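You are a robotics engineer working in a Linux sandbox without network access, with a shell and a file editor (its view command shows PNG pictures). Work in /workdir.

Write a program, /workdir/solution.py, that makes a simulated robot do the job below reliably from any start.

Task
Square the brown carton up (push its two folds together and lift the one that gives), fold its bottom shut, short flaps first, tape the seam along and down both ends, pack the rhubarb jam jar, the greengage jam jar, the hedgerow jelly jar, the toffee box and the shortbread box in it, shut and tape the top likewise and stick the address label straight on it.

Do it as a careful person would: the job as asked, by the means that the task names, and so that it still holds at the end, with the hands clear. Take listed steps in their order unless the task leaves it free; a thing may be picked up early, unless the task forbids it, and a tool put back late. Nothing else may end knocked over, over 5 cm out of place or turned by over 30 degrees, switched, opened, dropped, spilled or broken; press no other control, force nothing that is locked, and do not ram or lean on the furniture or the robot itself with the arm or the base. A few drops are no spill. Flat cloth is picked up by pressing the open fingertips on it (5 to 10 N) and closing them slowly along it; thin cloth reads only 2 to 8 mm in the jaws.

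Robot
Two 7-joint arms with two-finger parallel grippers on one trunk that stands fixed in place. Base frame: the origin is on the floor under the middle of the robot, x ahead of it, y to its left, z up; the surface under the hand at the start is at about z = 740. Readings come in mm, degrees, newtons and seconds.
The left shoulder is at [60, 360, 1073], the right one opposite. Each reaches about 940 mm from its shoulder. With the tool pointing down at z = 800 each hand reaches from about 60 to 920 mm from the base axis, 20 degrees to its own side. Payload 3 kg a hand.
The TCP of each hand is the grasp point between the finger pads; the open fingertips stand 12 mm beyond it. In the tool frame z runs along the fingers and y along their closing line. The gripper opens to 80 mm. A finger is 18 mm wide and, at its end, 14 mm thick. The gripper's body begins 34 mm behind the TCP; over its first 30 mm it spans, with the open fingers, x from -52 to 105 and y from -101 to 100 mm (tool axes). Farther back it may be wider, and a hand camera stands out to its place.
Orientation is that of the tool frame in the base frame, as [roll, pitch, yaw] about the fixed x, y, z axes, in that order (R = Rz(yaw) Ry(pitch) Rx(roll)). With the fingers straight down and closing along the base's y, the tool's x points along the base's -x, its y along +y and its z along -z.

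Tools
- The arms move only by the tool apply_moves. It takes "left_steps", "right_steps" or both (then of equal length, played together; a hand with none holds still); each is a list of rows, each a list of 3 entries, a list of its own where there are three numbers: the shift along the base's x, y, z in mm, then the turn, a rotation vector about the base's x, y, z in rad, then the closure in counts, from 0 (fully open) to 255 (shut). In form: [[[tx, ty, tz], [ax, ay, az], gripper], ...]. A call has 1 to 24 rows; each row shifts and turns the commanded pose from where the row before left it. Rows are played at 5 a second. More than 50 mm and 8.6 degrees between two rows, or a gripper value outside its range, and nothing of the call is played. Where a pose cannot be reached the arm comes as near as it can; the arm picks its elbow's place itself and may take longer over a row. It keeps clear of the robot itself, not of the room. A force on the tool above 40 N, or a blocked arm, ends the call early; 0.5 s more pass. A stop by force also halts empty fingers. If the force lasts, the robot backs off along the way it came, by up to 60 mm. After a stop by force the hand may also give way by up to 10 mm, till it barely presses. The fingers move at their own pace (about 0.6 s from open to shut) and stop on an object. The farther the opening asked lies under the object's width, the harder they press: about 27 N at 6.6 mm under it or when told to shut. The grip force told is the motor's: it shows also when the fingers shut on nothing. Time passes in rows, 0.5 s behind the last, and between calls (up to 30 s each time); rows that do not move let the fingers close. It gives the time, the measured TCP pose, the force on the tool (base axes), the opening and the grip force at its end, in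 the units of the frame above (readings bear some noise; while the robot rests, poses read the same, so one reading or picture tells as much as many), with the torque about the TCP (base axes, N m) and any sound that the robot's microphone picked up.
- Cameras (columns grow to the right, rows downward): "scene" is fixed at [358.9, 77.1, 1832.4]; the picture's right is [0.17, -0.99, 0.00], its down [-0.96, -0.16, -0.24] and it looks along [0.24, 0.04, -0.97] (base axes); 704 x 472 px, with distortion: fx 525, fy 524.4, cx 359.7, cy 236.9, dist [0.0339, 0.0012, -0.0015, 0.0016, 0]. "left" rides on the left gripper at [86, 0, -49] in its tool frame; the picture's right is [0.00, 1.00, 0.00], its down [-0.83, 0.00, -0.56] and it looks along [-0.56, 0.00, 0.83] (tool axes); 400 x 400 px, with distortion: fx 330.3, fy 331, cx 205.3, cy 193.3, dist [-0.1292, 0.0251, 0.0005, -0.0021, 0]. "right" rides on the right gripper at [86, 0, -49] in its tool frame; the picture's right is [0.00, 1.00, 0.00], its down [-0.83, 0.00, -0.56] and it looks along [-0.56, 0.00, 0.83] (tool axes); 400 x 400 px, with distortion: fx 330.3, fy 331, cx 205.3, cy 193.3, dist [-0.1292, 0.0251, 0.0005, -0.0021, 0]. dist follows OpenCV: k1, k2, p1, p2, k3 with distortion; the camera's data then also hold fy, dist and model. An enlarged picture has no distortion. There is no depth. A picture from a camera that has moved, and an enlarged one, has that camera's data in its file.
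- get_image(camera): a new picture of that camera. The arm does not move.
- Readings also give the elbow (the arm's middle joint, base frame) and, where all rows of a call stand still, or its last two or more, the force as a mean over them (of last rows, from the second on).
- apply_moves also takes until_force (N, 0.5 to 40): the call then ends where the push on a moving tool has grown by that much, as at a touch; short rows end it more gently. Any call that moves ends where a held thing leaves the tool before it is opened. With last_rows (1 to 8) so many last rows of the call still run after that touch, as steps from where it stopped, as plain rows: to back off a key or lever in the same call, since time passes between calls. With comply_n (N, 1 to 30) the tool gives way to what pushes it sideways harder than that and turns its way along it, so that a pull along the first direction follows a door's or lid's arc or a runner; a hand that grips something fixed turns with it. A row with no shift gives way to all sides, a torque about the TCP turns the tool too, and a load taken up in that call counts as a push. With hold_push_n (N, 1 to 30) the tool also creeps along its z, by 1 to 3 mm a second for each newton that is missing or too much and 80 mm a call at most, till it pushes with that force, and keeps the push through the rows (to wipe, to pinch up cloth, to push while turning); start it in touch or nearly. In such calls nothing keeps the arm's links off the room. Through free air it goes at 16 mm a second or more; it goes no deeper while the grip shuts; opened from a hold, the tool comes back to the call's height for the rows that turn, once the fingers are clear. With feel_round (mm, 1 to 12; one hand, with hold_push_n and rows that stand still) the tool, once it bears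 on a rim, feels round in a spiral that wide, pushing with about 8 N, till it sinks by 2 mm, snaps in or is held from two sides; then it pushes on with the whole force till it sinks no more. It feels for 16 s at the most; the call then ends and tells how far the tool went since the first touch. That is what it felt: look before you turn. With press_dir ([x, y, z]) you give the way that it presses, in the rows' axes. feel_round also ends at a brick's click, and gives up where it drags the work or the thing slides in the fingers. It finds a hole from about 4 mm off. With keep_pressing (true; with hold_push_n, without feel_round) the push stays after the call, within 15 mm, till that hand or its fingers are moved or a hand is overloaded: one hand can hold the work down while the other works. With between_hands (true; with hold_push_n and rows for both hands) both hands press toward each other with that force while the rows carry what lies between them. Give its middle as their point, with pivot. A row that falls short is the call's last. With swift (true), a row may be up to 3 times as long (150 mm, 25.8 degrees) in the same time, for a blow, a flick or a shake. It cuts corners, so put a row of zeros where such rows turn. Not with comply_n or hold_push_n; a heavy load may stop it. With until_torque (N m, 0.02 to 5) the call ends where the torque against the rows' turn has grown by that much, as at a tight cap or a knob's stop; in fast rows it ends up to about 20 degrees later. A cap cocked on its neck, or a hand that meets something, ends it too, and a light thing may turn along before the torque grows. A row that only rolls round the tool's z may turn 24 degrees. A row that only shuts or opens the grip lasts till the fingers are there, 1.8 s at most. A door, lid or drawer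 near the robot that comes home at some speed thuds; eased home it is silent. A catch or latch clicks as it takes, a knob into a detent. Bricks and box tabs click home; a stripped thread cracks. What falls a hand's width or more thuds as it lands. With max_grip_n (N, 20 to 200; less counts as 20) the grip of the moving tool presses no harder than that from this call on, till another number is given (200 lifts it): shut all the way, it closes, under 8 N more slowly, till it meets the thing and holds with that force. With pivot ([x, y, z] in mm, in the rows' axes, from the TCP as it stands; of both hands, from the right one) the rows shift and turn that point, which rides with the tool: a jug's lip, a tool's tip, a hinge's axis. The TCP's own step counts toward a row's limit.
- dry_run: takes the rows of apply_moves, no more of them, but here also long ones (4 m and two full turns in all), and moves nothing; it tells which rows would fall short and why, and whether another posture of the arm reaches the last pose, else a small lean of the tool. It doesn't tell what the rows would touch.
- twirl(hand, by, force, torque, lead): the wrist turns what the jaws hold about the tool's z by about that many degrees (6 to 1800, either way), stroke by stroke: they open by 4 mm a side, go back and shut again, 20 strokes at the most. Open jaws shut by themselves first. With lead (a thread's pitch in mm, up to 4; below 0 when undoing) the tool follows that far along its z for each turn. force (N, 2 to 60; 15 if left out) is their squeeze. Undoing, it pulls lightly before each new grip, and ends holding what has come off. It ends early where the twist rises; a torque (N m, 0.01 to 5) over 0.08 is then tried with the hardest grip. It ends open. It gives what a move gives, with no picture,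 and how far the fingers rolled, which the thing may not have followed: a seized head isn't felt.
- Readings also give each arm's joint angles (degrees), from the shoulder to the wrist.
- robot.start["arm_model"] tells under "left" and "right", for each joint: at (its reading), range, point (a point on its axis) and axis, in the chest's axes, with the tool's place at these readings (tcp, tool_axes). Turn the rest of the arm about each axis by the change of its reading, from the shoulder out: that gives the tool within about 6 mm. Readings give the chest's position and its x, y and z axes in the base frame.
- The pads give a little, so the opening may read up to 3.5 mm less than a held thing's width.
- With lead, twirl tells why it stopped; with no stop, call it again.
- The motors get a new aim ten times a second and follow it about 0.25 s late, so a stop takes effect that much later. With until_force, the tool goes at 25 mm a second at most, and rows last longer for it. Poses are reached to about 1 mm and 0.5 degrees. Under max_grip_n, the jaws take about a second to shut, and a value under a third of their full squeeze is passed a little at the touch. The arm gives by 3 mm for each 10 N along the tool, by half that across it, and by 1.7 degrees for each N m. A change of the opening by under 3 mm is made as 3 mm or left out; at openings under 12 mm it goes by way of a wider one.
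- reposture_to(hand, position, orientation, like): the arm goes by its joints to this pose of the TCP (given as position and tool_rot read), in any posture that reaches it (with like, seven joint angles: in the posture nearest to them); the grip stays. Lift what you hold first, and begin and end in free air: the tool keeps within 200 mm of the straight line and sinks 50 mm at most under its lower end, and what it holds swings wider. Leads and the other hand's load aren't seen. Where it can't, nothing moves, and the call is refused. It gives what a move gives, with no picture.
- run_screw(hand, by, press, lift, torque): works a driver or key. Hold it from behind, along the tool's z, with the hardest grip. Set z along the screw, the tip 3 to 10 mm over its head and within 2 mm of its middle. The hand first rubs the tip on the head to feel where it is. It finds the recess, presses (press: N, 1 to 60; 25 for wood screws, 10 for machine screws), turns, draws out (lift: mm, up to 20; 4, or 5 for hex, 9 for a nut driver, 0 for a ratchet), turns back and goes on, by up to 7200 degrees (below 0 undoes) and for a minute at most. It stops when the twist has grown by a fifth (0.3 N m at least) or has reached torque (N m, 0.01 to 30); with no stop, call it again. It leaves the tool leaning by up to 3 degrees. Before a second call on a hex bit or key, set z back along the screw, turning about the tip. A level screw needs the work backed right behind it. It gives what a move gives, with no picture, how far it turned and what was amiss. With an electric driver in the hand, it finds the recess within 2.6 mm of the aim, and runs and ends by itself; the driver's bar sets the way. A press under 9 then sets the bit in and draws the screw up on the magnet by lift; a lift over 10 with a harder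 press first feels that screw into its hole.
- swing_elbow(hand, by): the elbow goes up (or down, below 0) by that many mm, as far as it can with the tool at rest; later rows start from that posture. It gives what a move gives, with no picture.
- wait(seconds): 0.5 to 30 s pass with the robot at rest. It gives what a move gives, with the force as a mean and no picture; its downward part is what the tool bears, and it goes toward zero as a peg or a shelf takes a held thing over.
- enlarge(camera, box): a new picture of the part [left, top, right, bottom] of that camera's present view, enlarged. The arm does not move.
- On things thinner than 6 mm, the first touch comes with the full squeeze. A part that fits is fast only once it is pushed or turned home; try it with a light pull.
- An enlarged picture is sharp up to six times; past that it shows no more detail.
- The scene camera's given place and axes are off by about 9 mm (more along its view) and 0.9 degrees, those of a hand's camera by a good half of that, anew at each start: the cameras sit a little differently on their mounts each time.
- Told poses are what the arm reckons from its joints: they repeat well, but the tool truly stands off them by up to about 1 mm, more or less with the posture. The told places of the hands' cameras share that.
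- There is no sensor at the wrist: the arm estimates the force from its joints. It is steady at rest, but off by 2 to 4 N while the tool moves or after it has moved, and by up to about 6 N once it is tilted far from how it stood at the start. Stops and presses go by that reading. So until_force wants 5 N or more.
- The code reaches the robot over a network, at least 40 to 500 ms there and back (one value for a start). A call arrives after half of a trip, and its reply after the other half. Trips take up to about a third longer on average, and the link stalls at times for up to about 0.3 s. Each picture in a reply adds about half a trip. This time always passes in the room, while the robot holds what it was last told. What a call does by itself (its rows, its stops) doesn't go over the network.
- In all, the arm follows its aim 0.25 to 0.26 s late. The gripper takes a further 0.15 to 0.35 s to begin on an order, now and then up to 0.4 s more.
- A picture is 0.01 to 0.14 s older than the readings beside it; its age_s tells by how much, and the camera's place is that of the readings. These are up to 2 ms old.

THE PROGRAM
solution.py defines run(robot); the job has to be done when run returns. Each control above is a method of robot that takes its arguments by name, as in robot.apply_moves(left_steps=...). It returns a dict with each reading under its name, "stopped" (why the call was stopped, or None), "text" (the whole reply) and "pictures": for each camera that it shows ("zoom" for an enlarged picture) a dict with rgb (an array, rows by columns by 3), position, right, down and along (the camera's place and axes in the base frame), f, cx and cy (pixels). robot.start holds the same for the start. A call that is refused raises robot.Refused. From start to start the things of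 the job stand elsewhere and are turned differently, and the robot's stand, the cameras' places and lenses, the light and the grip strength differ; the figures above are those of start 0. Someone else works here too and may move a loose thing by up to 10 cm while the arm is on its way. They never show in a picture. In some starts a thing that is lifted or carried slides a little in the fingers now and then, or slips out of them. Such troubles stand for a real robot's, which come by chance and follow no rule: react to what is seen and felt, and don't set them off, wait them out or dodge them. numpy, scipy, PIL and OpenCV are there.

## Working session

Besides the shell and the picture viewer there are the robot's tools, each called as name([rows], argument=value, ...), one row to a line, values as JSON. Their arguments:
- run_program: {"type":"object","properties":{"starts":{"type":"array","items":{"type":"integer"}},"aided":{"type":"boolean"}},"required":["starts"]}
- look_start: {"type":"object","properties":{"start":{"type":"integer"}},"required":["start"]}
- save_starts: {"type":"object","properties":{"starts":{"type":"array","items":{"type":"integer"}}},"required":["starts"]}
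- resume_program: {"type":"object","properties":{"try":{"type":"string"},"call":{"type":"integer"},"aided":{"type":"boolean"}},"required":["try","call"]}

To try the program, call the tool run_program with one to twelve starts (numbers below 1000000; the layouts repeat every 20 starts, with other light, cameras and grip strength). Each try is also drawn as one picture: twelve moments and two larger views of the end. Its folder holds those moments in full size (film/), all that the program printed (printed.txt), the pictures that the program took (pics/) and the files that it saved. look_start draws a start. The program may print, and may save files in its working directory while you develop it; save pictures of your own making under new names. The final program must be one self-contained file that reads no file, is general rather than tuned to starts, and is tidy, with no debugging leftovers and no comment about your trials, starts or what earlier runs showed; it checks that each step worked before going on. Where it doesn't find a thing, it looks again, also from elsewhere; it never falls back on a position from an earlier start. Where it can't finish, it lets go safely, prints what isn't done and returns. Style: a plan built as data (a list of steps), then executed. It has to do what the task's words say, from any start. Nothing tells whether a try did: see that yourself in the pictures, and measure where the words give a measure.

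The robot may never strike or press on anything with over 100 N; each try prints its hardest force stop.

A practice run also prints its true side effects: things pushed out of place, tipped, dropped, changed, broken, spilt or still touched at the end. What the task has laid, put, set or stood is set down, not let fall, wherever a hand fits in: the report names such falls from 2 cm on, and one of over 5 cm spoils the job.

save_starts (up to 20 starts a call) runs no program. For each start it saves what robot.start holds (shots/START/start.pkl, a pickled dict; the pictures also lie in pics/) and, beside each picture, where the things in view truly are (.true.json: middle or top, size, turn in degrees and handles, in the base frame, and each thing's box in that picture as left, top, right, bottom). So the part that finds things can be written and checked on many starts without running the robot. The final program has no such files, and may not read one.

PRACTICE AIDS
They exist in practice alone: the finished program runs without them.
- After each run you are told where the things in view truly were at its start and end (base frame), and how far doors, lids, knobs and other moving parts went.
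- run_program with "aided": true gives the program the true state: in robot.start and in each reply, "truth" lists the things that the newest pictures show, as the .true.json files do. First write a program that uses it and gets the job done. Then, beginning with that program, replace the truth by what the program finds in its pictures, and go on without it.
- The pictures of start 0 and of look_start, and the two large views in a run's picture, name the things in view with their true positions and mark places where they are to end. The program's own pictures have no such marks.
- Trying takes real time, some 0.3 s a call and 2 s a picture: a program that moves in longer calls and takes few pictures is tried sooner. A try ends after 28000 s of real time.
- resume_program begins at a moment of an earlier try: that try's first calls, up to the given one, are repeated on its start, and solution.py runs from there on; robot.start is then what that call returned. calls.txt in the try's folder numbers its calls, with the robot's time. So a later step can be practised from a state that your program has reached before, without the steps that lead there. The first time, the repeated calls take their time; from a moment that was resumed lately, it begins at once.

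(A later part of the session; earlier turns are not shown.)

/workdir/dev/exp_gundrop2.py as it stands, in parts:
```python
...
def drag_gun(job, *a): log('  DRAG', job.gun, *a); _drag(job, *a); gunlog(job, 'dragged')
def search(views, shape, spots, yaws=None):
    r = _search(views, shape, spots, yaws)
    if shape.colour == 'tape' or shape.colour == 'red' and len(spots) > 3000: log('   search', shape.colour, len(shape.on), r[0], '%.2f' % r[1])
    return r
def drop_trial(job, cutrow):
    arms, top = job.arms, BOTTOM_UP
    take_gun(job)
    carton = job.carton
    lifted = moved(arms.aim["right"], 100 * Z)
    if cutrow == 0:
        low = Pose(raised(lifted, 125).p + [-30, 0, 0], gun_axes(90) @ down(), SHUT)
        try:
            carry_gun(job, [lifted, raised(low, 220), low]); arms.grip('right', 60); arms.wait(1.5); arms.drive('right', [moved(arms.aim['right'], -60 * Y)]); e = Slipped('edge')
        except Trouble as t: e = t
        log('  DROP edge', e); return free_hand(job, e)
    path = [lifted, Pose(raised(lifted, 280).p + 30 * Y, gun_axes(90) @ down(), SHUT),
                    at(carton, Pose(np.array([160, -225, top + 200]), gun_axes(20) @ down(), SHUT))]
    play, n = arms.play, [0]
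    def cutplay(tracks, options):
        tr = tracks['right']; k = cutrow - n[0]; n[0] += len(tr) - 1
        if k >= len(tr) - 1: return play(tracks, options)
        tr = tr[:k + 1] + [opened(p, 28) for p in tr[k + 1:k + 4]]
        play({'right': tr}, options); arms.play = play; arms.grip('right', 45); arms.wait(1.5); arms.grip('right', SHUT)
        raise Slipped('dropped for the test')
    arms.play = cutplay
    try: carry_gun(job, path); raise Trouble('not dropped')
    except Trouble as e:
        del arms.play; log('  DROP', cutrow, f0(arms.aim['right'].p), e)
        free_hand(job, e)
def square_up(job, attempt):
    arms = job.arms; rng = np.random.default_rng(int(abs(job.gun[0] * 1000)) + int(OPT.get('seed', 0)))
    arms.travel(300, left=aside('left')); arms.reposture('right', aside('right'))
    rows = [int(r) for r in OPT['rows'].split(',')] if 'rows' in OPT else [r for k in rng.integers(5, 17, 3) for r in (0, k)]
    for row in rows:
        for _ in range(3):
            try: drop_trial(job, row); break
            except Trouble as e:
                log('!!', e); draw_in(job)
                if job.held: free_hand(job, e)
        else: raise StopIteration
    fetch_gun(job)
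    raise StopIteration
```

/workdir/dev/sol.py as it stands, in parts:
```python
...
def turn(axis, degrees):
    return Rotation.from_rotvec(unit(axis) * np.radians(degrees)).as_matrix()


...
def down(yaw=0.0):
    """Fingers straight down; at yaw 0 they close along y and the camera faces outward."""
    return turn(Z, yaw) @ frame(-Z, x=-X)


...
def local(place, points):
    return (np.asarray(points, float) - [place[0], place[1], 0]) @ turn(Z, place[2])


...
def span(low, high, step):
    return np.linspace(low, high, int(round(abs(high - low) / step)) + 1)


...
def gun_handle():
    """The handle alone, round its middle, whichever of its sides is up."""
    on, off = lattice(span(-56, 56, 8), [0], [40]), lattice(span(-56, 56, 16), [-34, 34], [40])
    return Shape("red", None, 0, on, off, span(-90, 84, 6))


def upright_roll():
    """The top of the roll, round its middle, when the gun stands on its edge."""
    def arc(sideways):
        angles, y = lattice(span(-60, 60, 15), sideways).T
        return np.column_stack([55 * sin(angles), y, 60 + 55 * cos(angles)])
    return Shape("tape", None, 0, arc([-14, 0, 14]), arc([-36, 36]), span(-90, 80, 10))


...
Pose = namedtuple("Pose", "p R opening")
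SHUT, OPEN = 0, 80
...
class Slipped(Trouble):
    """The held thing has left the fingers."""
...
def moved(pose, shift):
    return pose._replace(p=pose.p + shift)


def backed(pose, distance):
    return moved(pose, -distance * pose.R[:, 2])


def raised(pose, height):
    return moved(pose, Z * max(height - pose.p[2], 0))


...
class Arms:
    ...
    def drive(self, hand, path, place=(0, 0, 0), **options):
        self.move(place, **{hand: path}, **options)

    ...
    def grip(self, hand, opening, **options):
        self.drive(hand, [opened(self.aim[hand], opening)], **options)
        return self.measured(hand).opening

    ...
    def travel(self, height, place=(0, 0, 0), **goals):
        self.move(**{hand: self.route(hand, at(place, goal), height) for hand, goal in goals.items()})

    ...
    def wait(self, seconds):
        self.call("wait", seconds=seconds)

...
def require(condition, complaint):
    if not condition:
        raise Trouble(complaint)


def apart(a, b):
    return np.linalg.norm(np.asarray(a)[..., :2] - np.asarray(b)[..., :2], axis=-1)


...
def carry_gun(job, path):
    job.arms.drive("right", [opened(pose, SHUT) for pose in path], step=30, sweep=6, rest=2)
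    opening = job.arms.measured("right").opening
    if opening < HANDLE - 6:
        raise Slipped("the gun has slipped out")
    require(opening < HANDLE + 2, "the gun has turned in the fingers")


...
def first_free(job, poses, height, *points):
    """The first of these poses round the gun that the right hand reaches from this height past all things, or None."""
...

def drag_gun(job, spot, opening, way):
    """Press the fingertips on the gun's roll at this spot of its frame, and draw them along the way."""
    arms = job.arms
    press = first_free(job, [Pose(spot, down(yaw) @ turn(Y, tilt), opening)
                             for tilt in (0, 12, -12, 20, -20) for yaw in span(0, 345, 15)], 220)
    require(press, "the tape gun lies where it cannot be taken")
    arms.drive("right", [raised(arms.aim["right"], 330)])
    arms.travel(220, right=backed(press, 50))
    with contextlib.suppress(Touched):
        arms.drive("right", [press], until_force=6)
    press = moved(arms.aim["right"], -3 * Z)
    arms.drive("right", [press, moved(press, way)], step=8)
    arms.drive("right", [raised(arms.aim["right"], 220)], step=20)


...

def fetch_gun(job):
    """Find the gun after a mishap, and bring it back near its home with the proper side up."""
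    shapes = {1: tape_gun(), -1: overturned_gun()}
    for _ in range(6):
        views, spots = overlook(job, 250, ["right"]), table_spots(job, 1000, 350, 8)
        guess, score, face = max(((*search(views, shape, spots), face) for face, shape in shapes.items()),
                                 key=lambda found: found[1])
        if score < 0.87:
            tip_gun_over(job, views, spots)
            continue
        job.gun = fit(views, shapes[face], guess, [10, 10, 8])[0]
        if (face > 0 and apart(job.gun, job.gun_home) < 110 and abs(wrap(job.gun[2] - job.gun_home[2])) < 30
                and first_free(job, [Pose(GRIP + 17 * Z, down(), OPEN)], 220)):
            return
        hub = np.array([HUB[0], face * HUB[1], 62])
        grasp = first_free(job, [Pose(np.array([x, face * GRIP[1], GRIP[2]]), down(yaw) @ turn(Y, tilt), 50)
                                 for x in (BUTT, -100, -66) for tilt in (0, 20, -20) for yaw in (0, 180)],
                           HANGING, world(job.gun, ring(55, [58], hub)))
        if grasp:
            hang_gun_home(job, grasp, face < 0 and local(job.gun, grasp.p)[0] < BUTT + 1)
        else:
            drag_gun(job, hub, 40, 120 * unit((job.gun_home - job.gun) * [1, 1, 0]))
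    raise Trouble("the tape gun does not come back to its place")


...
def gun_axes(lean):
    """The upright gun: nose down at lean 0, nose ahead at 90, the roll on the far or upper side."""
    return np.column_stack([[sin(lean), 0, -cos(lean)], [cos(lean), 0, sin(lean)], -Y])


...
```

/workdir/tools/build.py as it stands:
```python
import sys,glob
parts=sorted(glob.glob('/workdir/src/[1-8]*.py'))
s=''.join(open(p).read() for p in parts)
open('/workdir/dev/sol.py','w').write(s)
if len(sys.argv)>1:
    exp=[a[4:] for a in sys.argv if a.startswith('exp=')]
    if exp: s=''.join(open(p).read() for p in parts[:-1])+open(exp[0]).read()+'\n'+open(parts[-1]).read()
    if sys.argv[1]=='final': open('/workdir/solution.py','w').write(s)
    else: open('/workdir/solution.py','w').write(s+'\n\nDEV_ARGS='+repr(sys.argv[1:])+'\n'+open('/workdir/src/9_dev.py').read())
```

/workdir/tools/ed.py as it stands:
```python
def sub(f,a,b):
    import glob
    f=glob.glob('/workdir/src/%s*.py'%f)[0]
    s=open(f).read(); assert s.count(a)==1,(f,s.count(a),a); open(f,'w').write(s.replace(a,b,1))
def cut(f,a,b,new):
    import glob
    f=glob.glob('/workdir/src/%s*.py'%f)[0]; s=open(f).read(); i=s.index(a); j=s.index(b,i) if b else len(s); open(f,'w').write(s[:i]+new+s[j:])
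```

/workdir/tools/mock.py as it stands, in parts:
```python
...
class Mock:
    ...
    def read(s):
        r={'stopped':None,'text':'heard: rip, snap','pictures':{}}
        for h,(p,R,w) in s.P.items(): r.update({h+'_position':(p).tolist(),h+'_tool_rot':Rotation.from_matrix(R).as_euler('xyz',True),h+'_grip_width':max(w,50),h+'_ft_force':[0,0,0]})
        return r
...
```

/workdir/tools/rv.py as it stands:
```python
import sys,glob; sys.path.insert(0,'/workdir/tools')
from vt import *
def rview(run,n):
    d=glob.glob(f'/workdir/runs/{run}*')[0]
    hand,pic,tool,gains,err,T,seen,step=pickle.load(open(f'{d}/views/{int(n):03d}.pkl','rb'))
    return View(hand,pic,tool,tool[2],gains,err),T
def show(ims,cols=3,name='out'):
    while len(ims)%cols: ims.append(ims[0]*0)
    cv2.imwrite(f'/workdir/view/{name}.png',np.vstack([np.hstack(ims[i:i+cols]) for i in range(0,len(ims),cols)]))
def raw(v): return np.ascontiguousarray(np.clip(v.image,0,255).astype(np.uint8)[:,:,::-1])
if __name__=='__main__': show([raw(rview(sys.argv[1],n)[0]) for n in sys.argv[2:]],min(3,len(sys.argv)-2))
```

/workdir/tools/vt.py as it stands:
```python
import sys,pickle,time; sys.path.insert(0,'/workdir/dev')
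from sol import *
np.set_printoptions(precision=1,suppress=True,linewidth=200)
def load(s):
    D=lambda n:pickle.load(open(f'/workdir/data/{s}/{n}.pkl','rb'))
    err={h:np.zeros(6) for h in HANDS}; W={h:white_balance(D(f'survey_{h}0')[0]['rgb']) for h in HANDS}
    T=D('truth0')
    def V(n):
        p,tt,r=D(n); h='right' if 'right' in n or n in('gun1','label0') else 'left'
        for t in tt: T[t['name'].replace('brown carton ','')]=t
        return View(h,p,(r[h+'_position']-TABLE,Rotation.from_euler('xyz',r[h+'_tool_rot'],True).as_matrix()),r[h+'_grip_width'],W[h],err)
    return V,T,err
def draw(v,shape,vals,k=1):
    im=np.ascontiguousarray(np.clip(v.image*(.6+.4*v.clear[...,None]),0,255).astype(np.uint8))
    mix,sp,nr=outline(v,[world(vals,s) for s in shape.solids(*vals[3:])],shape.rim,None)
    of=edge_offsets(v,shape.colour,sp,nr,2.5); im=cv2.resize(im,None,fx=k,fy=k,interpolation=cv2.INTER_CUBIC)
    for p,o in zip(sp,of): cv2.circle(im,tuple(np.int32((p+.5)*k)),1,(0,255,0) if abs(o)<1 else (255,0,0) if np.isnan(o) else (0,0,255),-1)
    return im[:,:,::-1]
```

run_program(starts=[70,52,60,79], aided=true)

```text
start 70: the program ran to its end; ended at 408 s after 188 calls; force stops 0; side effects: parcel gun on the floor; picture: runs/086_start70/film.png
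truly, at the start (base frame, mm): brown carton middle [615.0, -17.0, 742.0], turned -99.0 degrees; rhubarb jam jar middle [684.0, 194.0, 771.0], turned 172.0 degrees; brown carton inside top [571.0, -10.0, 823.0], turned -99.0 degrees; greengage jam jar middle [541.0, 341.0, 771.0], turned -164.0 degrees; hedgerow jelly jar middle [751.0, 338.0, 771.0], turned -71.0 degrees; toffee box middle [778.0, 215.0, 770.0], turned 135.0 degrees; shortbread box middle [505.0, 256.0, 767.0], turned -9.0 degrees; address label middle [663.0, -525.0, 815.0], turned -87.0 degrees; brown carton back bottom flap middle [499.0, -160.0, 751.0], turned to 0.0 degrees (shut 90.0, open 0.0); brown carton right bottom flap middle [498.0, -196.0, 745.0], turned to -0.0 degrees (shut 90.0, open 0.0); brown carton back wall middle [590.0, -175.0, 751.0], turned to 178.0 degrees (shut 90.0, open 0.0); brown carton right wall middle [584.0, -209.0, 745.0], turned to 2.0 degrees (shut 90.0, open 0.0); brown carton back top flap middle [680.0, -189.0, 751.0], turned to 0.0 degrees (shut 90.0, open 0.0); red tape gun middle [601.0, -366.0, 769.0], turned 1.0 degrees; brown carton front bottom flap middle [525.0, -2.0, 742.0], turned to 0.0 degrees (shut 90.0, open 0.0); brown carton left bottom flap middle [534.0, 32.0, 748.0], turned to 0.0 degrees (shut 90.0, open 0.0)
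truly, at the end (base frame, mm): brown carton middle [614.0, 130.0, 742.0], turned -113.0 degrees; rhubarb jam jar middle [720.0, 277.0, 771.0], turned 127.0 degrees; brown carton inside top [573.0, 148.0, 823.0], turned -113.0 degrees; greengage jam jar middle [517.0, 355.0, 771.0], turned -164.0 degrees; hedgerow jelly jar middle [751.0, 338.0, 771.0], turned -71.0 degrees; toffee box middle [782.0, 217.0, 770.0], turned 180.0 degrees; shortbread box middle [600.0, 355.0, 767.0], turned 0.0 degrees; address label middle [663.0, -525.0, 815.0], turned -87.0 degrees; brown carton left bottom flap middle [548.0, 197.0, 749.0], turned to -0.2 degrees (shut 90.0, open 0.0); brown carton front bottom flap middle [530.0, 166.0, 742.0], turned to 0.6 degrees (shut 90.0, open 0.0)
truly, parts that move: brown carton back bottom flap turns from 90 (shut) to 0 (open) degrees: 0 at the start, 0 to 0.4 on the way, 0.4 at the end; brown carton right bottom flap turns from 90 (shut) to 0 (open) degrees: -0 at the start, -0 to -0 on the way, 0 at the end; brown carton back wall turns from 90 (shut) to 0 (open) degrees: 178 at the start, 178 to 178 on the way, 178 at the end; brown carton right wall turns from 90 (shut) to 0 (open) degrees: 2 at the start, 2 to 2 on the way, 2 at the end; brown carton back top flap turns from 90 (shut) to 0 (open) degrees: 0 at the start, -0.2 to 0 on the way, -0.2 at the end; brown carton front bottom flap turns from 90 (shut) to 0 (open) degrees: 0 at the start, 0 to 0.6 on the way, 0.6 at the end; brown carton left bottom flap turns from 90 (shut) to 0 (open) degrees: 0 at the start, -0.2 to 0 on the way, -0.2 at the end; brown carton left wall turns from 90 (shut) to 0 (open) degrees: 2 at the start, 2 to 2 on the way, 2 at the end
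stopped

start 52: the program ran to its end; ended at 426 s after 191 calls; force stops 0; side effects: none; picture: runs/086_start52/film.png
truly, at the start (base frame, mm): brown carton middle [488.0, 75.0, 742.0], turned -81.0 degrees; rhubarb jam jar middle [685.0, 273.0, 771.0], turned 56.0 degrees; brown carton inside top [444.0, 69.0, 823.0], turned -81.0 degrees; greengage jam jar middle [439.0, 388.0, 771.0], turned 173.0 degrees; hedgerow jelly jar middle [584.0, 382.0, 771.0], turned 67.0 degrees; toffee box middle [675.0, 177.0, 770.0], turned -125.0 degrees; shortbread box middle [388.0, 311.0, 767.0], turned -21.0 degrees; address label middle [591.0, -477.0, 815.0], turned -90.0 degrees; brown carton back top flap middle [603.0, -68.0, 751.0], turned to 0.0 degrees (shut 90.0, open 0.0); brown carton back wall middle [513.0, -83.0, 751.0], turned to 178.0 degrees (shut 90.0, open 0.0); red tape gun middle [544.0, -312.0, 769.0], turned 0.0 degrees; brown carton back bottom flap middle [423.0, -97.0, 751.0], turned to 0.0 degrees (shut 90.0, open 0.0); carton leaflet middle [856.0, -19.0, 873.0], turned -91.0 degrees; brown carton left wall middle [483.0, 110.0, 748.0], turned to 2.0 degrees (shut 90.0, open 0.0); brown carton left top flap middle [569.0, 124.0, 748.0], turned to 0.0 degrees (shut 90.0, open 0.0); brown carton front top flap middle [578.0, 90.0, 742.0], turned to 0.0 degrees (shut 90.0, open 0.0)
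truly, at the end (base frame, mm): brown carton middle [501.0, 112.0, 742.0], turned -89.0 degrees; rhubarb jam jar middle [697.0, 295.0, 771.0], turned 56.0 degrees; brown carton inside top [456.0, 111.0, 823.0], turned -89.0 degrees; greengage jam jar middle [439.0, 388.0, 771.0], turned 173.0 degrees; hedgerow jelly jar middle [584.0, 382.0, 771.0], turned 67.0 degrees; toffee box middle [759.0, 274.0, 770.0], turned 91.0 degrees; shortbread box middle [358.0, 312.0, 767.0], turned -90.0 degrees; address label middle [591.0, -477.0, 815.0], turned -90.0 degrees; brown carton left bottom flap middle [413.0, 146.0, 748.0], turned to 0.1 degrees (shut 90.0, open 0.0); brown carton left wall middle [501.0, 147.0, 748.0], turned to 2.0 degrees (shut 90.0, open 0.0)
truly, parts that move: brown carton back top flap turns from 90 (shut) to 0 (open) degrees: 0 at the start, 0 to 0 on the way, 0 at the end; brown carton back wall turns from 90 (shut) to 0 (open) degrees: 178 at the start, 178 to 178 on the way, 178 at the end; brown carton back bottom flap turns from 90 (shut) to 0 (open) degrees: 0 at the start, 0 to 0 on the way, 0 at the end; brown carton left wall turns from 90 (shut) to 0 (open) degrees: 2 at the start, 2 to 2 on the way, 2 at the end; brown carton left top flap turns from 90 (shut) to 0 (open) degrees: 0 at the start, 0 to 0 on the way, 0 at the end; brown carton front top flap turns from 90 (shut) to 0 (open) degrees: 0 at the start, 0 to 0.1 on the way, 0.1 at the end; brown carton front bottom flap turns from 90 (shut) to 0 (open) degrees: 0 at the start, 0 to 0.1 on the way, 0.1 at the end; brown carton left bottom flap turns from 90 (shut) to 0 (open) degrees: 0 at the start, 0 to 0.1 on the way, 0.1 at the end
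stopped

start 60: the program ran to its end; ended at 325 s after 167 calls; force stops 0; side effects: parcel gun on the floor; picture: runs/086_start60/film.png
truly, at the start (base frame, mm): brown carton middle [576.0, 115.0, 742.0], turned -75.0 degrees; rhubarb jam jar middle [629.0, 390.0, 771.0], turned -165.0 degrees; brown carton inside top [533.0, 103.0, 823.0], turned -75.0 degrees; greengage jam jar middle [727.0, 374.0, 771.0], turned -154.0 degrees; hedgerow jelly jar middle [596.0, 306.0, 771.0], turned 161.0 degrees; toffee box middle [701.0, 473.0, 770.0], turned -24.0 degrees; shortbread box middle [837.0, 418.0, 767.0], turned 154.0 degrees; address label middle [735.0, -370.0, 815.0], turned -90.0 degrees; brown carton back bottom flap middle [529.0, -63.0, 751.0], turned to 0.0 degrees (shut 90.0, open 0.0); brown carton front bottom flap middle [488.0, 91.0, 742.0], turned to 0.0 degrees (shut 90.0, open 0.0); brown carton left bottom flap middle [482.0, 126.0, 748.0], turned to 0.0 degrees (shut 90.0, open 0.0); brown carton back wall middle [617.0, -40.0, 751.0], turned to 178.0 degrees (shut 90.0, open 0.0); brown carton left wall middle [567.0, 149.0, 748.0], turned to 2.0 degrees (shut 90.0, open 0.0)
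truly, at the end (base frame, mm): brown carton middle [625.0, 231.0, 742.0], turned -99.0 degrees; rhubarb jam jar middle [539.0, 493.0, 771.0], turned -165.0 degrees; brown carton inside top [581.0, 238.0, 823.0], turned -99.0 degrees; greengage jam jar middle [741.0, 391.0, 771.0], turned -154.0 degrees; hedgerow jelly jar middle [796.0, 307.0, 771.0], turned 161.0 degrees; toffee box middle [699.0, 485.0, 770.0], turned 0.0 degrees; shortbread box middle [837.0, 418.0, 767.0], turned 154.0 degrees; address label middle [735.0, -370.0, 815.0], turned -90.0 degrees; brown carton left bottom flap middle [544.0, 279.0, 748.0], turned to 0.1 degrees (shut 90.0, open 0.0); brown carton front bottom flap middle [535.0, 245.0, 742.0], turned to 0.3 degrees (shut 90.0, open 0.0); brown carton left wall middle [630.0, 266.0, 748.0], turned to 2.0 degrees (shut 90.0, open 0.0)
truly, parts that move: brown carton back bottom flap turns from 90 (shut) to 0 (open) degrees: 0 at the start, 0 to 0.4 on the way, 0.4 at the end; brown carton front bottom flap turns from 90 (shut) to 0 (open) degrees: 0 at the start, 0 to 0.3 on the way, 0.3 at the end; brown carton left bottom flap turns from 90 (shut) to 0 (open) degrees: 0 at the start, 0 to 0.1 on the way, 0.1 at the end; brown carton back wall turns from 90 (shut) to 0 (open) degrees: 178 at the start, 178 to 178 on the way, 178 at the end; brown carton left wall turns from 90 (shut) to 0 (open) degrees: 2 at the start, 2 to 2 on the way, 2 at the end; brown carton back top flap turns from 90 (shut) to 0 (open) degrees: 0 at the start, 0 to 0.4 on the way, 0.4 at the end; brown carton front top flap turns from 90 (shut) to 0 (open) degrees: 0 at the start, -0.1 to 0.1 on the way, -0.1 at the end; brown carton left top flap turns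 from 90 (shut) to 0 (open) degrees: 0 at the start, 0 to 0 on the way, 0 at the end
stopped

start 79: the program ran to its end; ended at 332 s after 165 calls; force stops 3, the hardest at 40 N; side effects: none; picture: runs/086_start79/film.png
truly, at the start (base frame, mm): brown carton middle [389.0, 151.0, 742.0], turned -79.0 degrees; rhubarb jam jar middle [396.0, 443.0, 771.0], turned 96.0 degrees; brown carton inside top [345.0, 142.0, 823.0], turned -79.0 degrees; greengage jam jar middle [509.0, 443.0, 771.0], turned 95.0 degrees; hedgerow jelly jar middle [483.0, 334.0, 771.0], turned 42.0 degrees; toffee box middle [589.0, 105.0, 770.0], turned 25.0 degrees; shortbread box middle [612.0, 369.0, 767.0], turned -88.0 degrees; address label middle [636.0, -374.0, 815.0], turned -92.0 degrees; brown carton back top flap middle [509.0, 11.0, 751.0], turned to 0.0 degrees (shut 90.0, open 0.0); brown carton back wall middle [419.0, -7.0, 751.0], turned to 178.0 degrees (shut 90.0, open 0.0); red tape gun middle [512.0, -208.0, 769.0], turned -7.0 degrees; brown carton back bottom flap middle [329.0, -24.0, 751.0], turned to 0.0 degrees (shut 90.0, open 0.0); brown carton front top flap middle [479.0, 168.0, 742.0], turned to 0.0 degrees (shut 90.0, open 0.0); brown carton left top flap middle [468.0, 201.0, 748.0], turned to 0.0 degrees (shut 90.0, open 0.0); brown carton left wall middle [382.0, 185.0, 748.0], turned to 2.0 degrees (shut 90.0, open 0.0); brown carton front bottom flap middle [299.0, 133.0, 742.0], turned to 0.0 degrees (shut 90.0, open 0.0)
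truly, at the end (base frame, mm): brown carton middle [498.0, 210.0, 742.0], turned -90.0 degrees; rhubarb jam jar middle [399.0, 480.0, 771.0], turned 95.0 degrees; brown carton inside top [453.0, 210.0, 823.0], turned -90.0 degrees; greengage jam jar middle [561.0, 481.0, 771.0], turned 94.0 degrees; hedgerow jelly jar middle [356.0, 377.0, 771.0], turned 42.0 degrees; toffee box middle [706.0, 450.0, 770.0], turned 0.0 degrees; shortbread box middle [640.0, 394.0, 767.0], turned -88.0 degrees; address label middle [636.0, -374.0, 815.0], turned -92.0 degrees; red tape gun middle [577.0, -249.0, 789.0], turned -105.0 degrees; label feeder middle [662.0, -375.0, 777.0], turned -92.0 degrees; brown carton back top flap middle [590.0, 51.0, 751.0], turned to 0.0 degrees (shut 90.0, open 0.0); yellow t-shirt middle [781.0, -582.0, 772.0], its own corners (two of the hem, then the upper outer ends) [[785.0, -661.0, 741.0], [777.0, -589.0, 741.0], [879.0, -533.0, 741.0], [704.0, -637.0, 741.0]], the middle of its top edge [803.0, -498.0, 745.0], 20% lying open; brown carton right bottom flap middle [411.0, 15.0, 745.0], turned to 0.0 degrees (shut 90.0, open 0.0); brown carton back wall middle [498.0, 51.0, 751.0], turned to 178.0 degrees (shut 90.0, open 0.0); brown carton left bottom flap middle [411.0, 245.0, 748.0], turned to 0.0 degrees (shut 90.0, open 0.0); brown carton left wall middle [498.0, 246.0, 748.0], turned to 2.0 degrees (shut 90.0, open 0.0)
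truly, parts that move: brown carton back top flap turns from 90 (shut) to 0 (open) degrees: 0 at the start, 0 to 0 on the way, 0 at the end; brown carton back wall turns from 90 (shut) to 0 (open) degrees: 178 at the start, 178 to 178 on the way, 178 at the end; brown carton back bottom flap turns from 90 (shut) to 0 (open) degrees: 0 at the start, 0 to 0 on the way, 0 at the end; brown carton front top flap turns from 90 (shut) to 0 (open) degrees: 0 at the start, 0 to 0.1 on the way, 0.1 at the end; brown carton left top flap turns from 90 (shut) to 0 (open) degrees: 0 at the start, 0 to 0 on the way, 0 at the end; brown carton left wall turns from 90 (shut) to 0 (open) degrees: 2 at the start, 2 to 2 on the way, 2 at the end; brown carton front bottom flap turns from 90 (shut) to 0 (open) degrees: 0 at the start, 0 to 0.1 on the way, 0.1 at the end; brown carton left bottom flap turns from 90 (shut) to 0 (open) degrees: 0 at the start, 0 to 0 on the way, 0 at the end
stopped
```

```bash
cd /workdir; for s in 70 52 60 79; do echo "--- $s"; grep -E "GUN|HANG|DRAG|DROP|search|!!|== 6|moved red" runs/086_start$s/log.txt | cut -c1-160; done
```

```text
--- 70
== 6 square the carton up @96 t=170 
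   moved red tape gun 572,-383,887 -> 582,-383,856 t90 seen 106
   moved red tape gun 582,-383,856 -> 581,-433,856 t90 seen 108
  DROP edge edge
   moved red tape gun 581,-433,856 -> 583,-431,1037 t90 seen 109
   moved red tape gun 583,-431,1037 -> 463,-192,774 t174 seen 110
   search red 31 [ 473.8 -162.6  -42. ] 0.48
   search red 16 [ 465.8 -194.7  -42. ] 1.00
  HANG [-134.   16.   29.] 137.03182700361856 True
  GUN hung 605,-352,29 yaw -0 tilt 0 z 0,58 seen 127 est [ 601.5 -352.6    0. ]
   search red 31 [ 601.3 -355.2   -6. ] 1.00
   search red 16 [ 545.5 -387.3 -156. ] 0.75
  DROP 16 577,-341,271 dropped for the test
   moved red tape gun 602,-360,1066 -> 573,-450,769 t0 seen 143
   search red 31 [ 569.4 -443.5   30. ] 1.00
   search red 16 [ 561.4 -451.5   48. ] 0.79
  HANG [-134.  -16.   29.] 32.61790209144226 False
  GUN hung 606,-351,29 yaw 0 tilt 0 z 0,58 seen 157 est [ 601.5 -352.6    0. ]
   search red 31 [ 601.3 -355.2   -6. ] 1.00
   search red 16 [ 537.5 -379.3 -150. ] 0.76
   moved red tape gun 576,-369,887 -> 586,-369,856 t90 seen 169
   moved red tape gun 586,-369,856 -> 582,-418,856 t90 seen 171
  DROP edge edge
   moved red tape gun 582,-418,856 -> 584,-418,1036 t90 seen 172
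   search red 31 [ 425.9 -154.6  -48. ] 0.19
   search red 16 [ 410.  -146.5  -36. ] 0.31
   search red 15 [ 410.  -154.6  -42. ] 0.20
   search tape 27 [ 410.  -178.6  -60. ] 0.07
   search tape 27 [ 410.  -178.6  -60. ] 0.07
!! the tape gun is not to be found
   search red 31 [ 425.9 -146.5  -48. ] 0.19
   search red 16 [ 441.9 -170.6  -36. ] 0.31
   search red 15 [ 410.  -154.6  -42. ] 0.20
   search tape 27 [ 410.  -178.6  -60. ] 0.07
   search tape 27 [ 410.  -178.6  -60. ] 0.07
!! the tape gun is not to be found
   search red 31 [ 425.9 -162.6  -54. ] 0.19
   search red 16 [ 425.9 -210.7  -54. ] 0.31
   search red 15 [ 425.9 -154.6  -30. ] 0.20
   search tape 27 [ 410.  -162.6  -50. ] 0.04
   search tape 27 [ 410.  -162.6  -50. ] 0.04
!! the tape gun is not to be found
--- 52
== 6 square the carton up @86 t=151 
   moved red tape gun 514,-328,887 -> 524,-328,855 t90 seen 96
   moved red tape gun 524,-328,855 -> 528,-381,854 t99 seen 98
  DROP edge edge
   moved red tape gun 528,-381,854 -> 566,-380,982 t98 seen 99
   moved red tape gun 566,-380,982 -> 627,-250,767 t176 seen 100
   search red 31 [ 632.8 -239.  -156. ] 0.50
   search red 16 [ 624.8 -255.1 -132. ] 0.97
  HANG [-66.  16.  29.] 43.27176888805616 False
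  GUN hung 530,-300,27 yaw -0 tilt 176 z -13,68 seen 114 est [ 540.1 -297.6    0. ]
   search red 31 [ 337.9 -295.2 -180. ] 0.45
   search red 16 [ 521.2 -295.2    0. ] 1.00
  HANG [-134.   16.   29.] -0.6649398039316168 True
  GUN hung 539,-299,29 yaw 0 tilt 0 z 0,58 seen 128 est [ 540.1 -297.6    0. ]
   search red 31 [ 529.2 -295.2    0. ] 1.00
   search red 16 [ 473.4 -327.3 -150. ] 0.76
   moved red tape gun 521,-261,926 -> 457,-296,773 t5 seen 140
  DROP 10 509,-299,214 dropped for the test
   search red 31 [ 457.4 -295.2   12. ] 1.00
   search red 16 [ 409.6 -335.3 -132. ] 0.76
   moved red tape gun 436,-321,886 -> 446,-320,854 t90 seen 159
   moved red tape gun 446,-320,854 -> 449,-373,853 t97 seen 161
  DROP edge edge
   moved red tape gun 449,-373,853 -> 481,-372,993 t98 seen 162
   moved red tape gun 481,-372,993 -> 385,-237,767 t175 seen 163
   search red 31 [ 369.8 -206.9   -6. ] 0.45
   search red 16 [ 385.7 -231.    -6. ] 1.00
  HANG [-134.   16.   29.] -4.399310474038742 True
   moved red tape gun 636,-296,916 -> 467,-380,827 t90 seen 177
!! stopped in row 13 (right hand): the held thing left the tool
   search red 31 [ 433.5 -351.4  -42. ] 0.33
   search red 16 [ 465.4 -471.7  -78. ] 0.54
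   search red 15 [ 465.4 -359.4  -84. ] 0.81
   search tape 27 [ 481.4 -391.5  -70. ] 0.22
   search tape 27 [ 481.4 -391.5  -70. ] 0.22
!! the tape gun is not to be found
   search red 31 [ 505.3 -359.4 -168. ] 0.34
   search red 16 [ 465.4 -471.7  -78. ] 0.54
   search red 15 [ 465.4 -359.4  -84. ] 0.81
   search tape 27 [ 481.4 -391.5  -70. ] 0.28
   search tape 27 [ 481.4 -391.5  -70. ] 0.28
!! the tape gun is not to be found
--- 60
== 6 square the carton up @96 t=159 
   moved red tape gun 657,-219,886 -> 667,-219,855 t90 seen 106
   moved red tape gun 667,-219,855 -> 665,-268,855 t90 seen 108
  DROP edge edge
   moved red tape gun 665,-268,855 -> 668,-267,1036 t90 seen 109
   moved red tape gun 668,-267,1036 -> 566,-90,769 t180 seen 110
   search red 31 [561.6 -98.9 -72. ] 0.48
   search red 16 [561.6 -90.9 -48. ] 1.00
  DRAG [565.3 -92.8 -52.4] [ 38.5 -11.   62. ] 40 [ 88.9 -80.6   0. ]
   moved red tape gun 566,-90,769 -> 654,-168,769 t179 seen 120
  GUN dragged 654,-168,29 yaw -51 tilt 180 z 0,58 seen 122 est [565.3 -92.8 -52.4]
   search red 31 [ 641.3 -171.1  -72. ] 0.47
   search red 16 [ 657.3 -171.1  -48. ] 1.00
  HANG [-134.   16.   29.] -50.920182402528496 True
  GUN hung 683,-189,29 yaw -0 tilt 0 z 0,58 seen 136 est [ 688.3 -189.3    0. ]
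   search red 31 [ 681.2 -187.2    0. ] 1.00
   search red 16 [ 633.4 -219.3 -150. ] 0.72
   moved red tape gun 683,-188,769 -> 403,-7,757 t156 seen 147
  DROP 9 656,-191,204 dropped for the test
   search red 31 [466. 190.  36.] 0.14
   search red 16 [458. 198.  54.] 0.27
   search red 15 [ 458. -452.  -90.] 0.00
   search tape 27 [ 458. -452.  -90.] 0.00
   search tape 27 [ 458. -452.  -90.] 0.00
!! the tape gun is not to be found
   search red 31 [466. 190.  36.] 0.14
   search red 16 [466. 190.  48.] 0.27
   search red 15 [ 816.7 -411.9  -78. ] 0.03
   search tape 27 [ 689.2 -452.   -90. ] 0.00
   search tape 27 [ 649.3 -436.   -90. ] 0.00
!! the tape gun is not to be found
   search red 31 [466. 190.  36.] 0.14
   search red 16 [458. 198.  54.] 0.27
   search red 15 [ 458. -452.  -90.] 0.00
   search tape 27 [ 458. -452.  -90.] 0.00
   search tape 27 [ 458. -452.  -90.] 0.00
!! the tape gun is not to be found
--- 79
== 6 square the carton up @107 t=201 
   moved red tape gun 480,-222,886 -> 490,-223,855 t90 seen 117
   moved red tape gun 490,-223,855 -> 486,-272,855 t90 seen 119
  DROP edge edge
   moved red tape gun 486,-272,855 -> 489,-271,1035 t90 seen 120
   moved red tape gun 489,-271,1035 -> 421,-206,791 t90 seen 121
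   search red 31 [ 433.4 -211.3 -108. ] 0.48
   search red 16 [ 401.5 -203.2 -108. ] 0.62
   search red 15 [ 441.4 -123.    60. ] 1.00
   search tape 27 [ 409.5 -243.4   70. ] 0.89
   search tape 27 [ 409.5 -243.4   70. ] 0.89
  DRAG [ 409.5 -243.4   70. ] [  0.   0. 105.] 8 [ 65.8 -23.9  -0. ]
   moved red tape gun 421,-206,791 -> 484,-231,789 t90 seen 131
  GUN dragged 484,-231,49 yaw -97 tilt 90 z -64,163 seen 133 est [ 409.5 -243.4   70. ]
   search red 31 [ 497.2 -235.3 -108. ] 0.45
   search red 16 [ 465.3 -235.3 -108. ] 0.62
   search red 15 [ 505.2 -147.1   66. ] 1.00
   search tape 27 [ 473.3 -267.4   80. ] 0.83
   search tape 27 [ 473.3 -267.4   80. ] 0.83
  DRAG [ 473.3 -267.4   80. ] [  0.   0. 105.] 8 [ 68.9 -12.2  -0. ]
!! stopped in row 2 (right hand): the force on the tool passed its limit at 40 N (the readings are from after the stop)
   search red 31 [505.2 -58.8  78. ] 0.47
   search red 16 [ 465.3 -227.3 -108. ] 0.62
   search red 15 [ 505.2 -147.1   66. ] 1.00
   search tape 27 [ 473.3 -267.4   80. ] 0.83
   search tape 27 [ 473.3 -267.4   80. ] 0.83
  DRAG [ 473.3 -267.4   80. ] [  0.   0. 105.] 8 [ 68.9 -12.2  -0. ]
   moved red tape gun 484,-231,789 -> 493,-232,789 t90 seen 147
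!! stopped in row 5 (right hand): the force on the tool passed its limit at 40 N (the readings are from after the stop)
   search red 31 [ 505.2 -235.3 -108. ] 0.45
   search red 16 [ 473.3 -227.3 -108. ] 0.62
   search red 15 [ 513.1 -147.1   66. ] 1.00
   search tape 27 [ 481.2 -267.4   80. ] 0.80
   search tape 27 [ 481.2 -267.4   80. ] 0.80
  DRAG [ 481.2 -267.4   80. ] [  0.   0. 105.] 8 [ 68.9 -12.2  -0. ]
   moved red tape gun 493,-232,789 -> 562,-244,789 t90 seen 155
  GUN dragged 562,-244,49 yaw -94 tilt 90 z -64,163 seen 157 est [ 481.2 -267.4   80. ]
   search red 31 [ 576.9 -251.4 -102. ] 0.45
   search red 16 [ 545.  -243.4 -102. ] 0.62
   search red 15 [ 576.9 -163.1  -90. ] 1.00
   search tape 27 [ 553.  -283.5   70. ] 0.72
   search tape 27 [ 553.  -283.5   70. ] 0.72
  DRAG [ 553.  -283.5   70. ] [  0.   0. 105.] 8 [ 65.8 -23.9  -0. ]
   moved red tape gun 562,-244,789 -> 577,-249,789 t90 seen 164
!! stopped in row 6 (right hand): the force on the tool passed its limit at 40 N (the readings are from after the stop)
```

```bash
cd /workdir; grep -A7 "DRAG" runs/086_start79/log.txt | cut -c1-150 | head -44; rm -f view/out.png; ls runs/086_start52/views | tail -5;  ls runs/086_start79/views | tail -12; python3 - <<'EOF'
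import sys,os; sys.path.insert(0,'/workdir/tools')
from rv import *
ims=[]
for r in ('086_start52','086_start79'):
    ns=sorted(int(f[:3]) for f in os.listdir(f'/workdir/runs/{r}/views'))
    for n in ns[-2:]: ims.append(raw(rview(r,n)[0]))
show(ims,4)
EOF
```

```text
  DRAG [ 409.5 -243.4   70. ] [  0.   0. 105.] 8 [ 65.8 -23.9  -0. ]
129 drag_gun:1537 appl |r 522,-249,534 F-1,2,-3 w80 q13,-11,0,100,1,95,13 (498,210,746 y-90.0 t2)   
130 drag_gun:1538 appl |r 410,-243,155 F0,2,-2 w7 q24,-11,-6,162,-2,29,-50 (498,210,746 y-90.0 t2) Bw178  
131 drag_gun:1540 appl |r 410,-243,120 F0,2,-1 w7 q24,-4,-6,162,-1,22,-51 (498,210,746 y-90.0 t2) Bw178  stopped in row 2 (right hand): the force on t
   moved red tape gun 421,-206,791 -> 484,-231,789 t90 seen 131
132 drag_gun:1542 appl |r 475,-266,119 F-1,5,6 w7 q21,4,-8,152,2,24,-59 (498,210,742 y-90.0 t0) Bw178  
133 drag_gun:1543 appl |r 475,-266,220 F-1,2,-0 w7 q20,-11,-8,149,-2,42,-56 (498,210,742 y-90.0 t0) Bw178  
  GUN dragged 484,-231,49 yaw -97 tilt 90 z -64,163 seen 133 est [ 409.5 -243.4   70. ]
--
  DRAG [ 473.3 -267.4   80. ] [  0.   0. 105.] 8 [ 68.9 -12.2  -0. ]
138 drag_gun:1537 appl |r 521,-250,535 F-0,1,-0 w80 q9,-11,3,100,1,95,12 (498,210,742 y-90.0 t0)   
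139 drag_gun:1538 appl |r 472,-267,156 F-1,1,-2 w7 q18,-2,-6,152,-1,30,-67 (498,210,742 y-90.0 t0) Bw178  
140 drag_gun:1540 appl |r 472,-268,119 F-2,1,1 w7 q18,4,-5,152,1,24,-68 (498,210,742 y-90.0 t0) Bw178 ['stops so far: 1, the hardest at 40 N'] stopped
!! stopped in row 2 (right hand): the force on the tool passed its limit at 40 N (the readings are from after the stop)
141 overlook:692 appl |r 422,-250,584 F2,3,-1 w80 q6,-14,7,94,7,120,14 (498,210,742 y-90.0 t0)  ['stops so far: 1, the hardest at 40 N'] 
143 overlook:692 appl |r 522,-250,535 F-0,2,-2 w80 q5,-11,7,100,2,95,12 (498,210,742 y-90.0 t0)  ['stops so far: 1, the hardest at 40 N'] 
   search red 31 [505.2 -58.8  78. ] 0.47
--
  DRAG [ 473.3 -267.4   80. ] [  0.   0. 105.] 8 [ 68.9 -12.2  -0. ]
145 drag_gun:1537 appl |r 522,-250,535 F-0,2,-2 w80 q5,-11,7,100,2,95,12 (498,210,742 y-90.0 t0)  ['stops so far: 1, the hardest at 40 N'] 
146 drag_gun:1538 appl |r 473,-268,156 F-2,2,-1 w8 q14,-2,-2,152,-0,30,-67 (498,210,742 y-90.0 t0) Bw178 ['stops so far: 1, the hardest at 40 N'] 
147 drag_gun:1540 appl |r 473,-268,120 F-2,2,-0 w8 q14,4,-2,152,-0,24,-67 (498,210,742 y-90.0 t0) Bw178 ['stops so far: 1, the hardest at 40 N'] stopp
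   moved red tape gun 484,-231,789 -> 493,-232,789 t90 seen 147
148 drag_gun:1542 appl |r 488,-270,119 F-2,1,-2 w8 q14,6,-2,150,-0,25,-68 (498,210,742 y-90.0 t0) Bw178 ['stops so far: 2, the hardest at 40 N'] stopp
!! stopped in row 5 (right hand): the force on the tool passed its limit at 40 N (the readings are from after the stop)
149 overlook:692 appl |r 423,-250,584 F1,3,-2 w80 q3,-14,9,94,7,120,13 (498,210,742 y-90.0 t0)  ['stops so far: 2, the hardest at 40 N'] 
--
  DRAG [ 481.2 -267.4   80. ] [  0.   0. 105.] 8 [ 68.9 -12.2  -0. ]
153 drag_gun:1537 appl |r 522,-250,535 F0,3,-1 w80 q2,-12,9,100,3,95,11 (498,210,742 y-90.0 t0)  ['stops so far: 2, the hardest at 40 N'] 
154 drag_gun:1538 appl |r 482,-268,155 F-1,1,-1 w8 q12,-1,1,150,0,30,-68 (498,210,742 y-90.0 t0) Bw178 ['stops so far: 2, the hardest at 40 N'] 
155 drag_gun:1540 appl |r 482,-268,119 F0,2,1 w8 q11,5,1,151,0,24,-68 (498,210,742 y-90.0 t0) Bw178 ['stops so far: 2, the hardest at 40 N'] stopped i
   moved red tape gun 493,-232,789 -> 562,-244,789 t90 seen 155
156 drag_gun:1542 appl |r 551,-280,119 F-2,1,5 w8 q9,13,0,138,1,28,-72 (498,210,742 y-90.0 t0) Bw178 ['stops so far: 2, the hardest at 40 N'] 
157 drag_gun:1543 appl |r 551,-281,220 F-1,-1,-1 w8 q9,0,0,136,0,43,-71 (498,210,742 y-90.0 t0) Bw178 ['stops so far: 2, the hardest at 40 N'] 
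  GUN dragged 562,-244,49 yaw -94 tilt 90 z -64,163 seen 157 est [ 481.2 -267.4   80. ]
--
  DRAG [ 553.  -283.5   70. ] [  0.   0. 105.] 8 [ 65.8 -23.9  -0. ]
162 drag_gun:1537 appl |r 522,-250,535 F1,0,-0 w80 q2,-11,9,100,3,95,11 (498,210,742 y-90.0 t0)  ['stops so far: 2, the hardest at 40 N'] 
163 drag_gun:1538 appl |r 554,-284,155 F1,2,-1 w9 q5,8,3,137,-1,35,-60 (498,210,742 y-90.0 t0) Bw178 ['stops so far: 2, the hardest at 40 N'] 
164 drag_gun:1540 appl |r 554,-284,119 F-1,1,-2 w9 q5,13,3,137,-2,30,-60 (498,210,742 y-90.0 t0) Bw178 ['stops so far: 2, the hardest at 40 N'] stoppe
   moved red tape gun 562,-244,789 -> 577,-249,789 t90 seen 164
165 drag_gun:1542 appl |r 577,-294,119 F-0,1,-2 w9 q4,16,3,133,-2,31,-61 (498,210,742 y-90.0 t0) Bw178 ['stops so far: 3, the hardest at 40 N'] stoppe
!! stopped in row 6 (right hand): the force on the tool passed its limit at 40 N (the readings are from after the stop)
170.pkl
185.pkl
187.pkl
189.pkl
191.pkl
107.pkl
111.pkl
126.pkl
128.pkl
135.pkl
137.pkl
142.pkl
144.pkl
150.pkl
152.pkl
159.pkl
161.pkl
```

View /workdir/view/out.png

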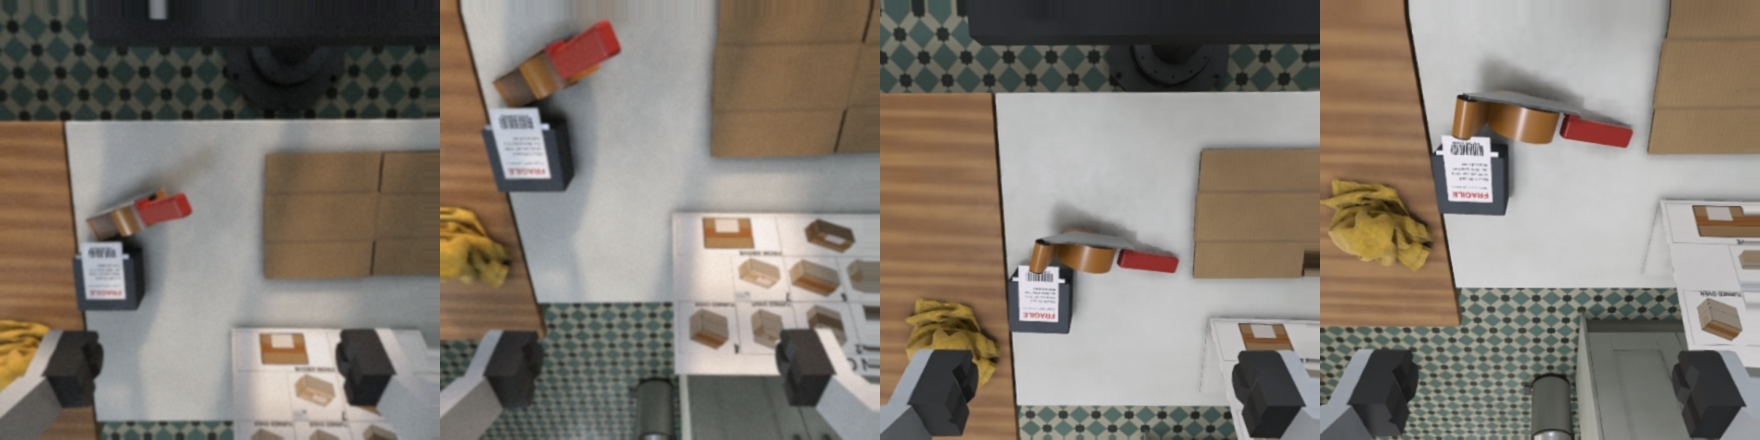

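```bash
cd /workdir; cat > /tmp/e5.py <<'EOF'
import sys; sys.path.insert(0,'/workdir/tools')
from ed import *
cut('70','def drag_gun(job, spot','def fetch_gun(job):','''def shove_gun(job, spots, opening, way):
    """Set the fingertips at the first of these spots in the gun's frame that is free, and draw them along the way."""
    arms = job.arms
    start = first_free(job, [Pose(np.array(spot, float), down(yaw) @ turn(Y, tilt), opening) for spot in spots
                             for tilt in (0, 12, -12, 20, -20) for yaw in span(0, 345, 15)], 220)
    require(start, "the tape gun lies where it cannot be taken")
    arms.travel(220, right=backed(start, 40))
    arms.drive("right", [start], step=4, rest=2)
    arms.drive("right", [moved(start, way)], step=10)
    arms.drive("right", [raised(arms.aim["right"], 220)], step=20)


def tip_gun_over(job, views, spots):
    """Push a gun that stands on its edge over toward its home; with no room beside it, first draw it by its top."""
    handle = search(views, gun_handle(), spots)[0]
    rolls = [search(views, upright_roll(), spots[apart(spots, handle) < reach]) for reach in (135, 170)]
    require(rolls[-1][1] > 0.5, "the tape gun is not to be found")
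    job.gun = next(place for place, score in rolls if score > 0.5)
    side = np.copysign(1, local(job.gun, job.gun_home)[1])
    shove_gun(job, [(0, -55 * side, 100), (0, 0, 116)], 8, turn(Z, job.gun[2]) @ [0, 100 * side, 0])


''')
sub('70','drag_gun(job, hub, 40,','shove_gun(job, [hub], 40,')
s=open('/workdir/dev/exp_gundrop2.py').read().replace('drag_gun','shove_gun')
a=s.index("        low = Pose("); b=s.index("        except Trouble as t: e = t")
s=s[:a]+'''        low = Pose(raised(lifted, 125).p + [-30, 0, 0], gun_axes(90) @ down(), SHUT)
        try:
            carry_gun(job, [lifted, raised(low, 220), low]); arms.grip('right', 80); arms.wait(1); arms.drive('right', [moved(arms.aim['right'], -60 * Y)], step=45, sweep=7); arms.wait(1); e = Slipped('edge')
'''+s[b:]
open('/workdir/dev/exp_gundrop2.py','w').write(s)
EOF
python3 /tmp/e5.py; sed -n '/^def drop_trial/,/^    path/p' dev/exp_gundrop2.py
```

```text
def drop_trial(job, cutrow):
    arms, top = job.arms, BOTTOM_UP
    take_gun(job)
    carton = job.carton
    lifted = moved(arms.aim["right"], 100 * Z)
    if cutrow == 0:
        low = Pose(raised(lifted, 125).p + [-30, 0, 0], gun_axes(90) @ down(), SHUT)
        try:
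            carry_gun(job, [lifted, raised(low, 220), low]); arms.grip('right', 80); arms.wait(1); arms.drive('right', [moved(arms.aim['right'], -60 * Y)], step=45, sweep=7); arms.wait(1); e = Slipped('edge')
        except Trouble as t: e = t
        log('  DROP edge', e); return free_hand(job, e)
    path = [lifted, Pose(raised(lifted, 280).p + 30 * Y, gun_axes(90) @ down(), SHUT),
```

```bash
cd /workdir; grep -B8 -A5 "DROP edge" runs/086_start79/log.txt | cut -c1-210 | head -30
```

```text
115 shut_on_handle:1439 appl |r 482,-222,28 F-1,2,1 w22g32 q3,23,11,145,-18,14,38 <red  -29,17,-1 t0> (498,210,742 y-90.0 t0) Bw178  
116 carry_gun:1477 appl |r 451,-222,128 F-0,-4,-2 w22g32 q-23,28,13,140,76,86,-77 <red  -29,18,-1 t90> (498,210,742 y-90.0 t0) Bw178  
117 carry_gun:1477 appl |r 451,-222,128 F0,-3,-2 w22g32 q-23,28,13,140,76,86,-77 <red  -29,18,-1 t90> (498,210,742 y-90.0 t0) Bw178  
   moved red tape gun 480,-222,886 -> 490,-223,855 t90 seen 117
118 drop_trial:1879 appl |r 451,-222,128 F0,-2,-2 w60 q-23,28,13,140,76,86,-77 (498,210,742 y-90.0 t0) Bw178  
119 drop_trial:1879 wait (498,210,742 y-90.0 t0) Bw178  
   moved red tape gun 490,-223,855 -> 486,-272,855 t90 seen 119
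120 drop_trial:1879 appl |r 451,-282,128 F1,-4,-1 w60 q-28,29,8,138,69,90,-76 (498,210,742 y-90.0 t0) Bw178  
  DROP edge edge
   moved red tape gun 486,-272,855 -> 489,-271,1035 t90 seen 120
121 free_hand:1965 appl |r 451,-282,328 F1,-4,-4 w61 q-29,-4,8,146,73,103,-53 (498,210,742 y-90.0 t0)   
   moved red tape gun 489,-271,1035 -> 421,-206,791 t90 seen 121
122 free_hand:1966 repo |r 481,-222,330 F-1,2,-2 w60 q14,-18,4,138,2,60,23 (498,210,746 y-90.0 t2)   
123 free_hand:1973 appl |r 481,-222,330 F-0,0,-1 w80 q14,-18,4,138,2,60,23 (498,210,746 y-90.0 t2)   
```

```bash
cd /workdir; python3 - <<'EOF'
s=open('/workdir/dev/exp_gundrop2.py').read()
s=s.replace("arms.grip('right', 80); arms.wait(1); arms.drive('right', [moved(arms.aim['right'], -60 * Y)], step=45, sweep=7); arms.wait(1)","arms.grip('right', 60); arms.drive('right', [moved(arms.aim['right'], [-130, -25, 0])], step=140, swift=True); arms.wait(1)")
s=s.replace("[r for k in rng.integers(5, 17, 3) for r in (0, k)]","[0, 0, 0, *rng.integers(12, 20, 3)]").replace("[-30, 0, 0]","[20, 0, -10]")
open('/workdir/dev/exp_gundrop2.py','w').write(s)
EOF
python3 tools/build.py tries=3 exp=dev/exp_gundrop2.py
```

```text
(no output)
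```

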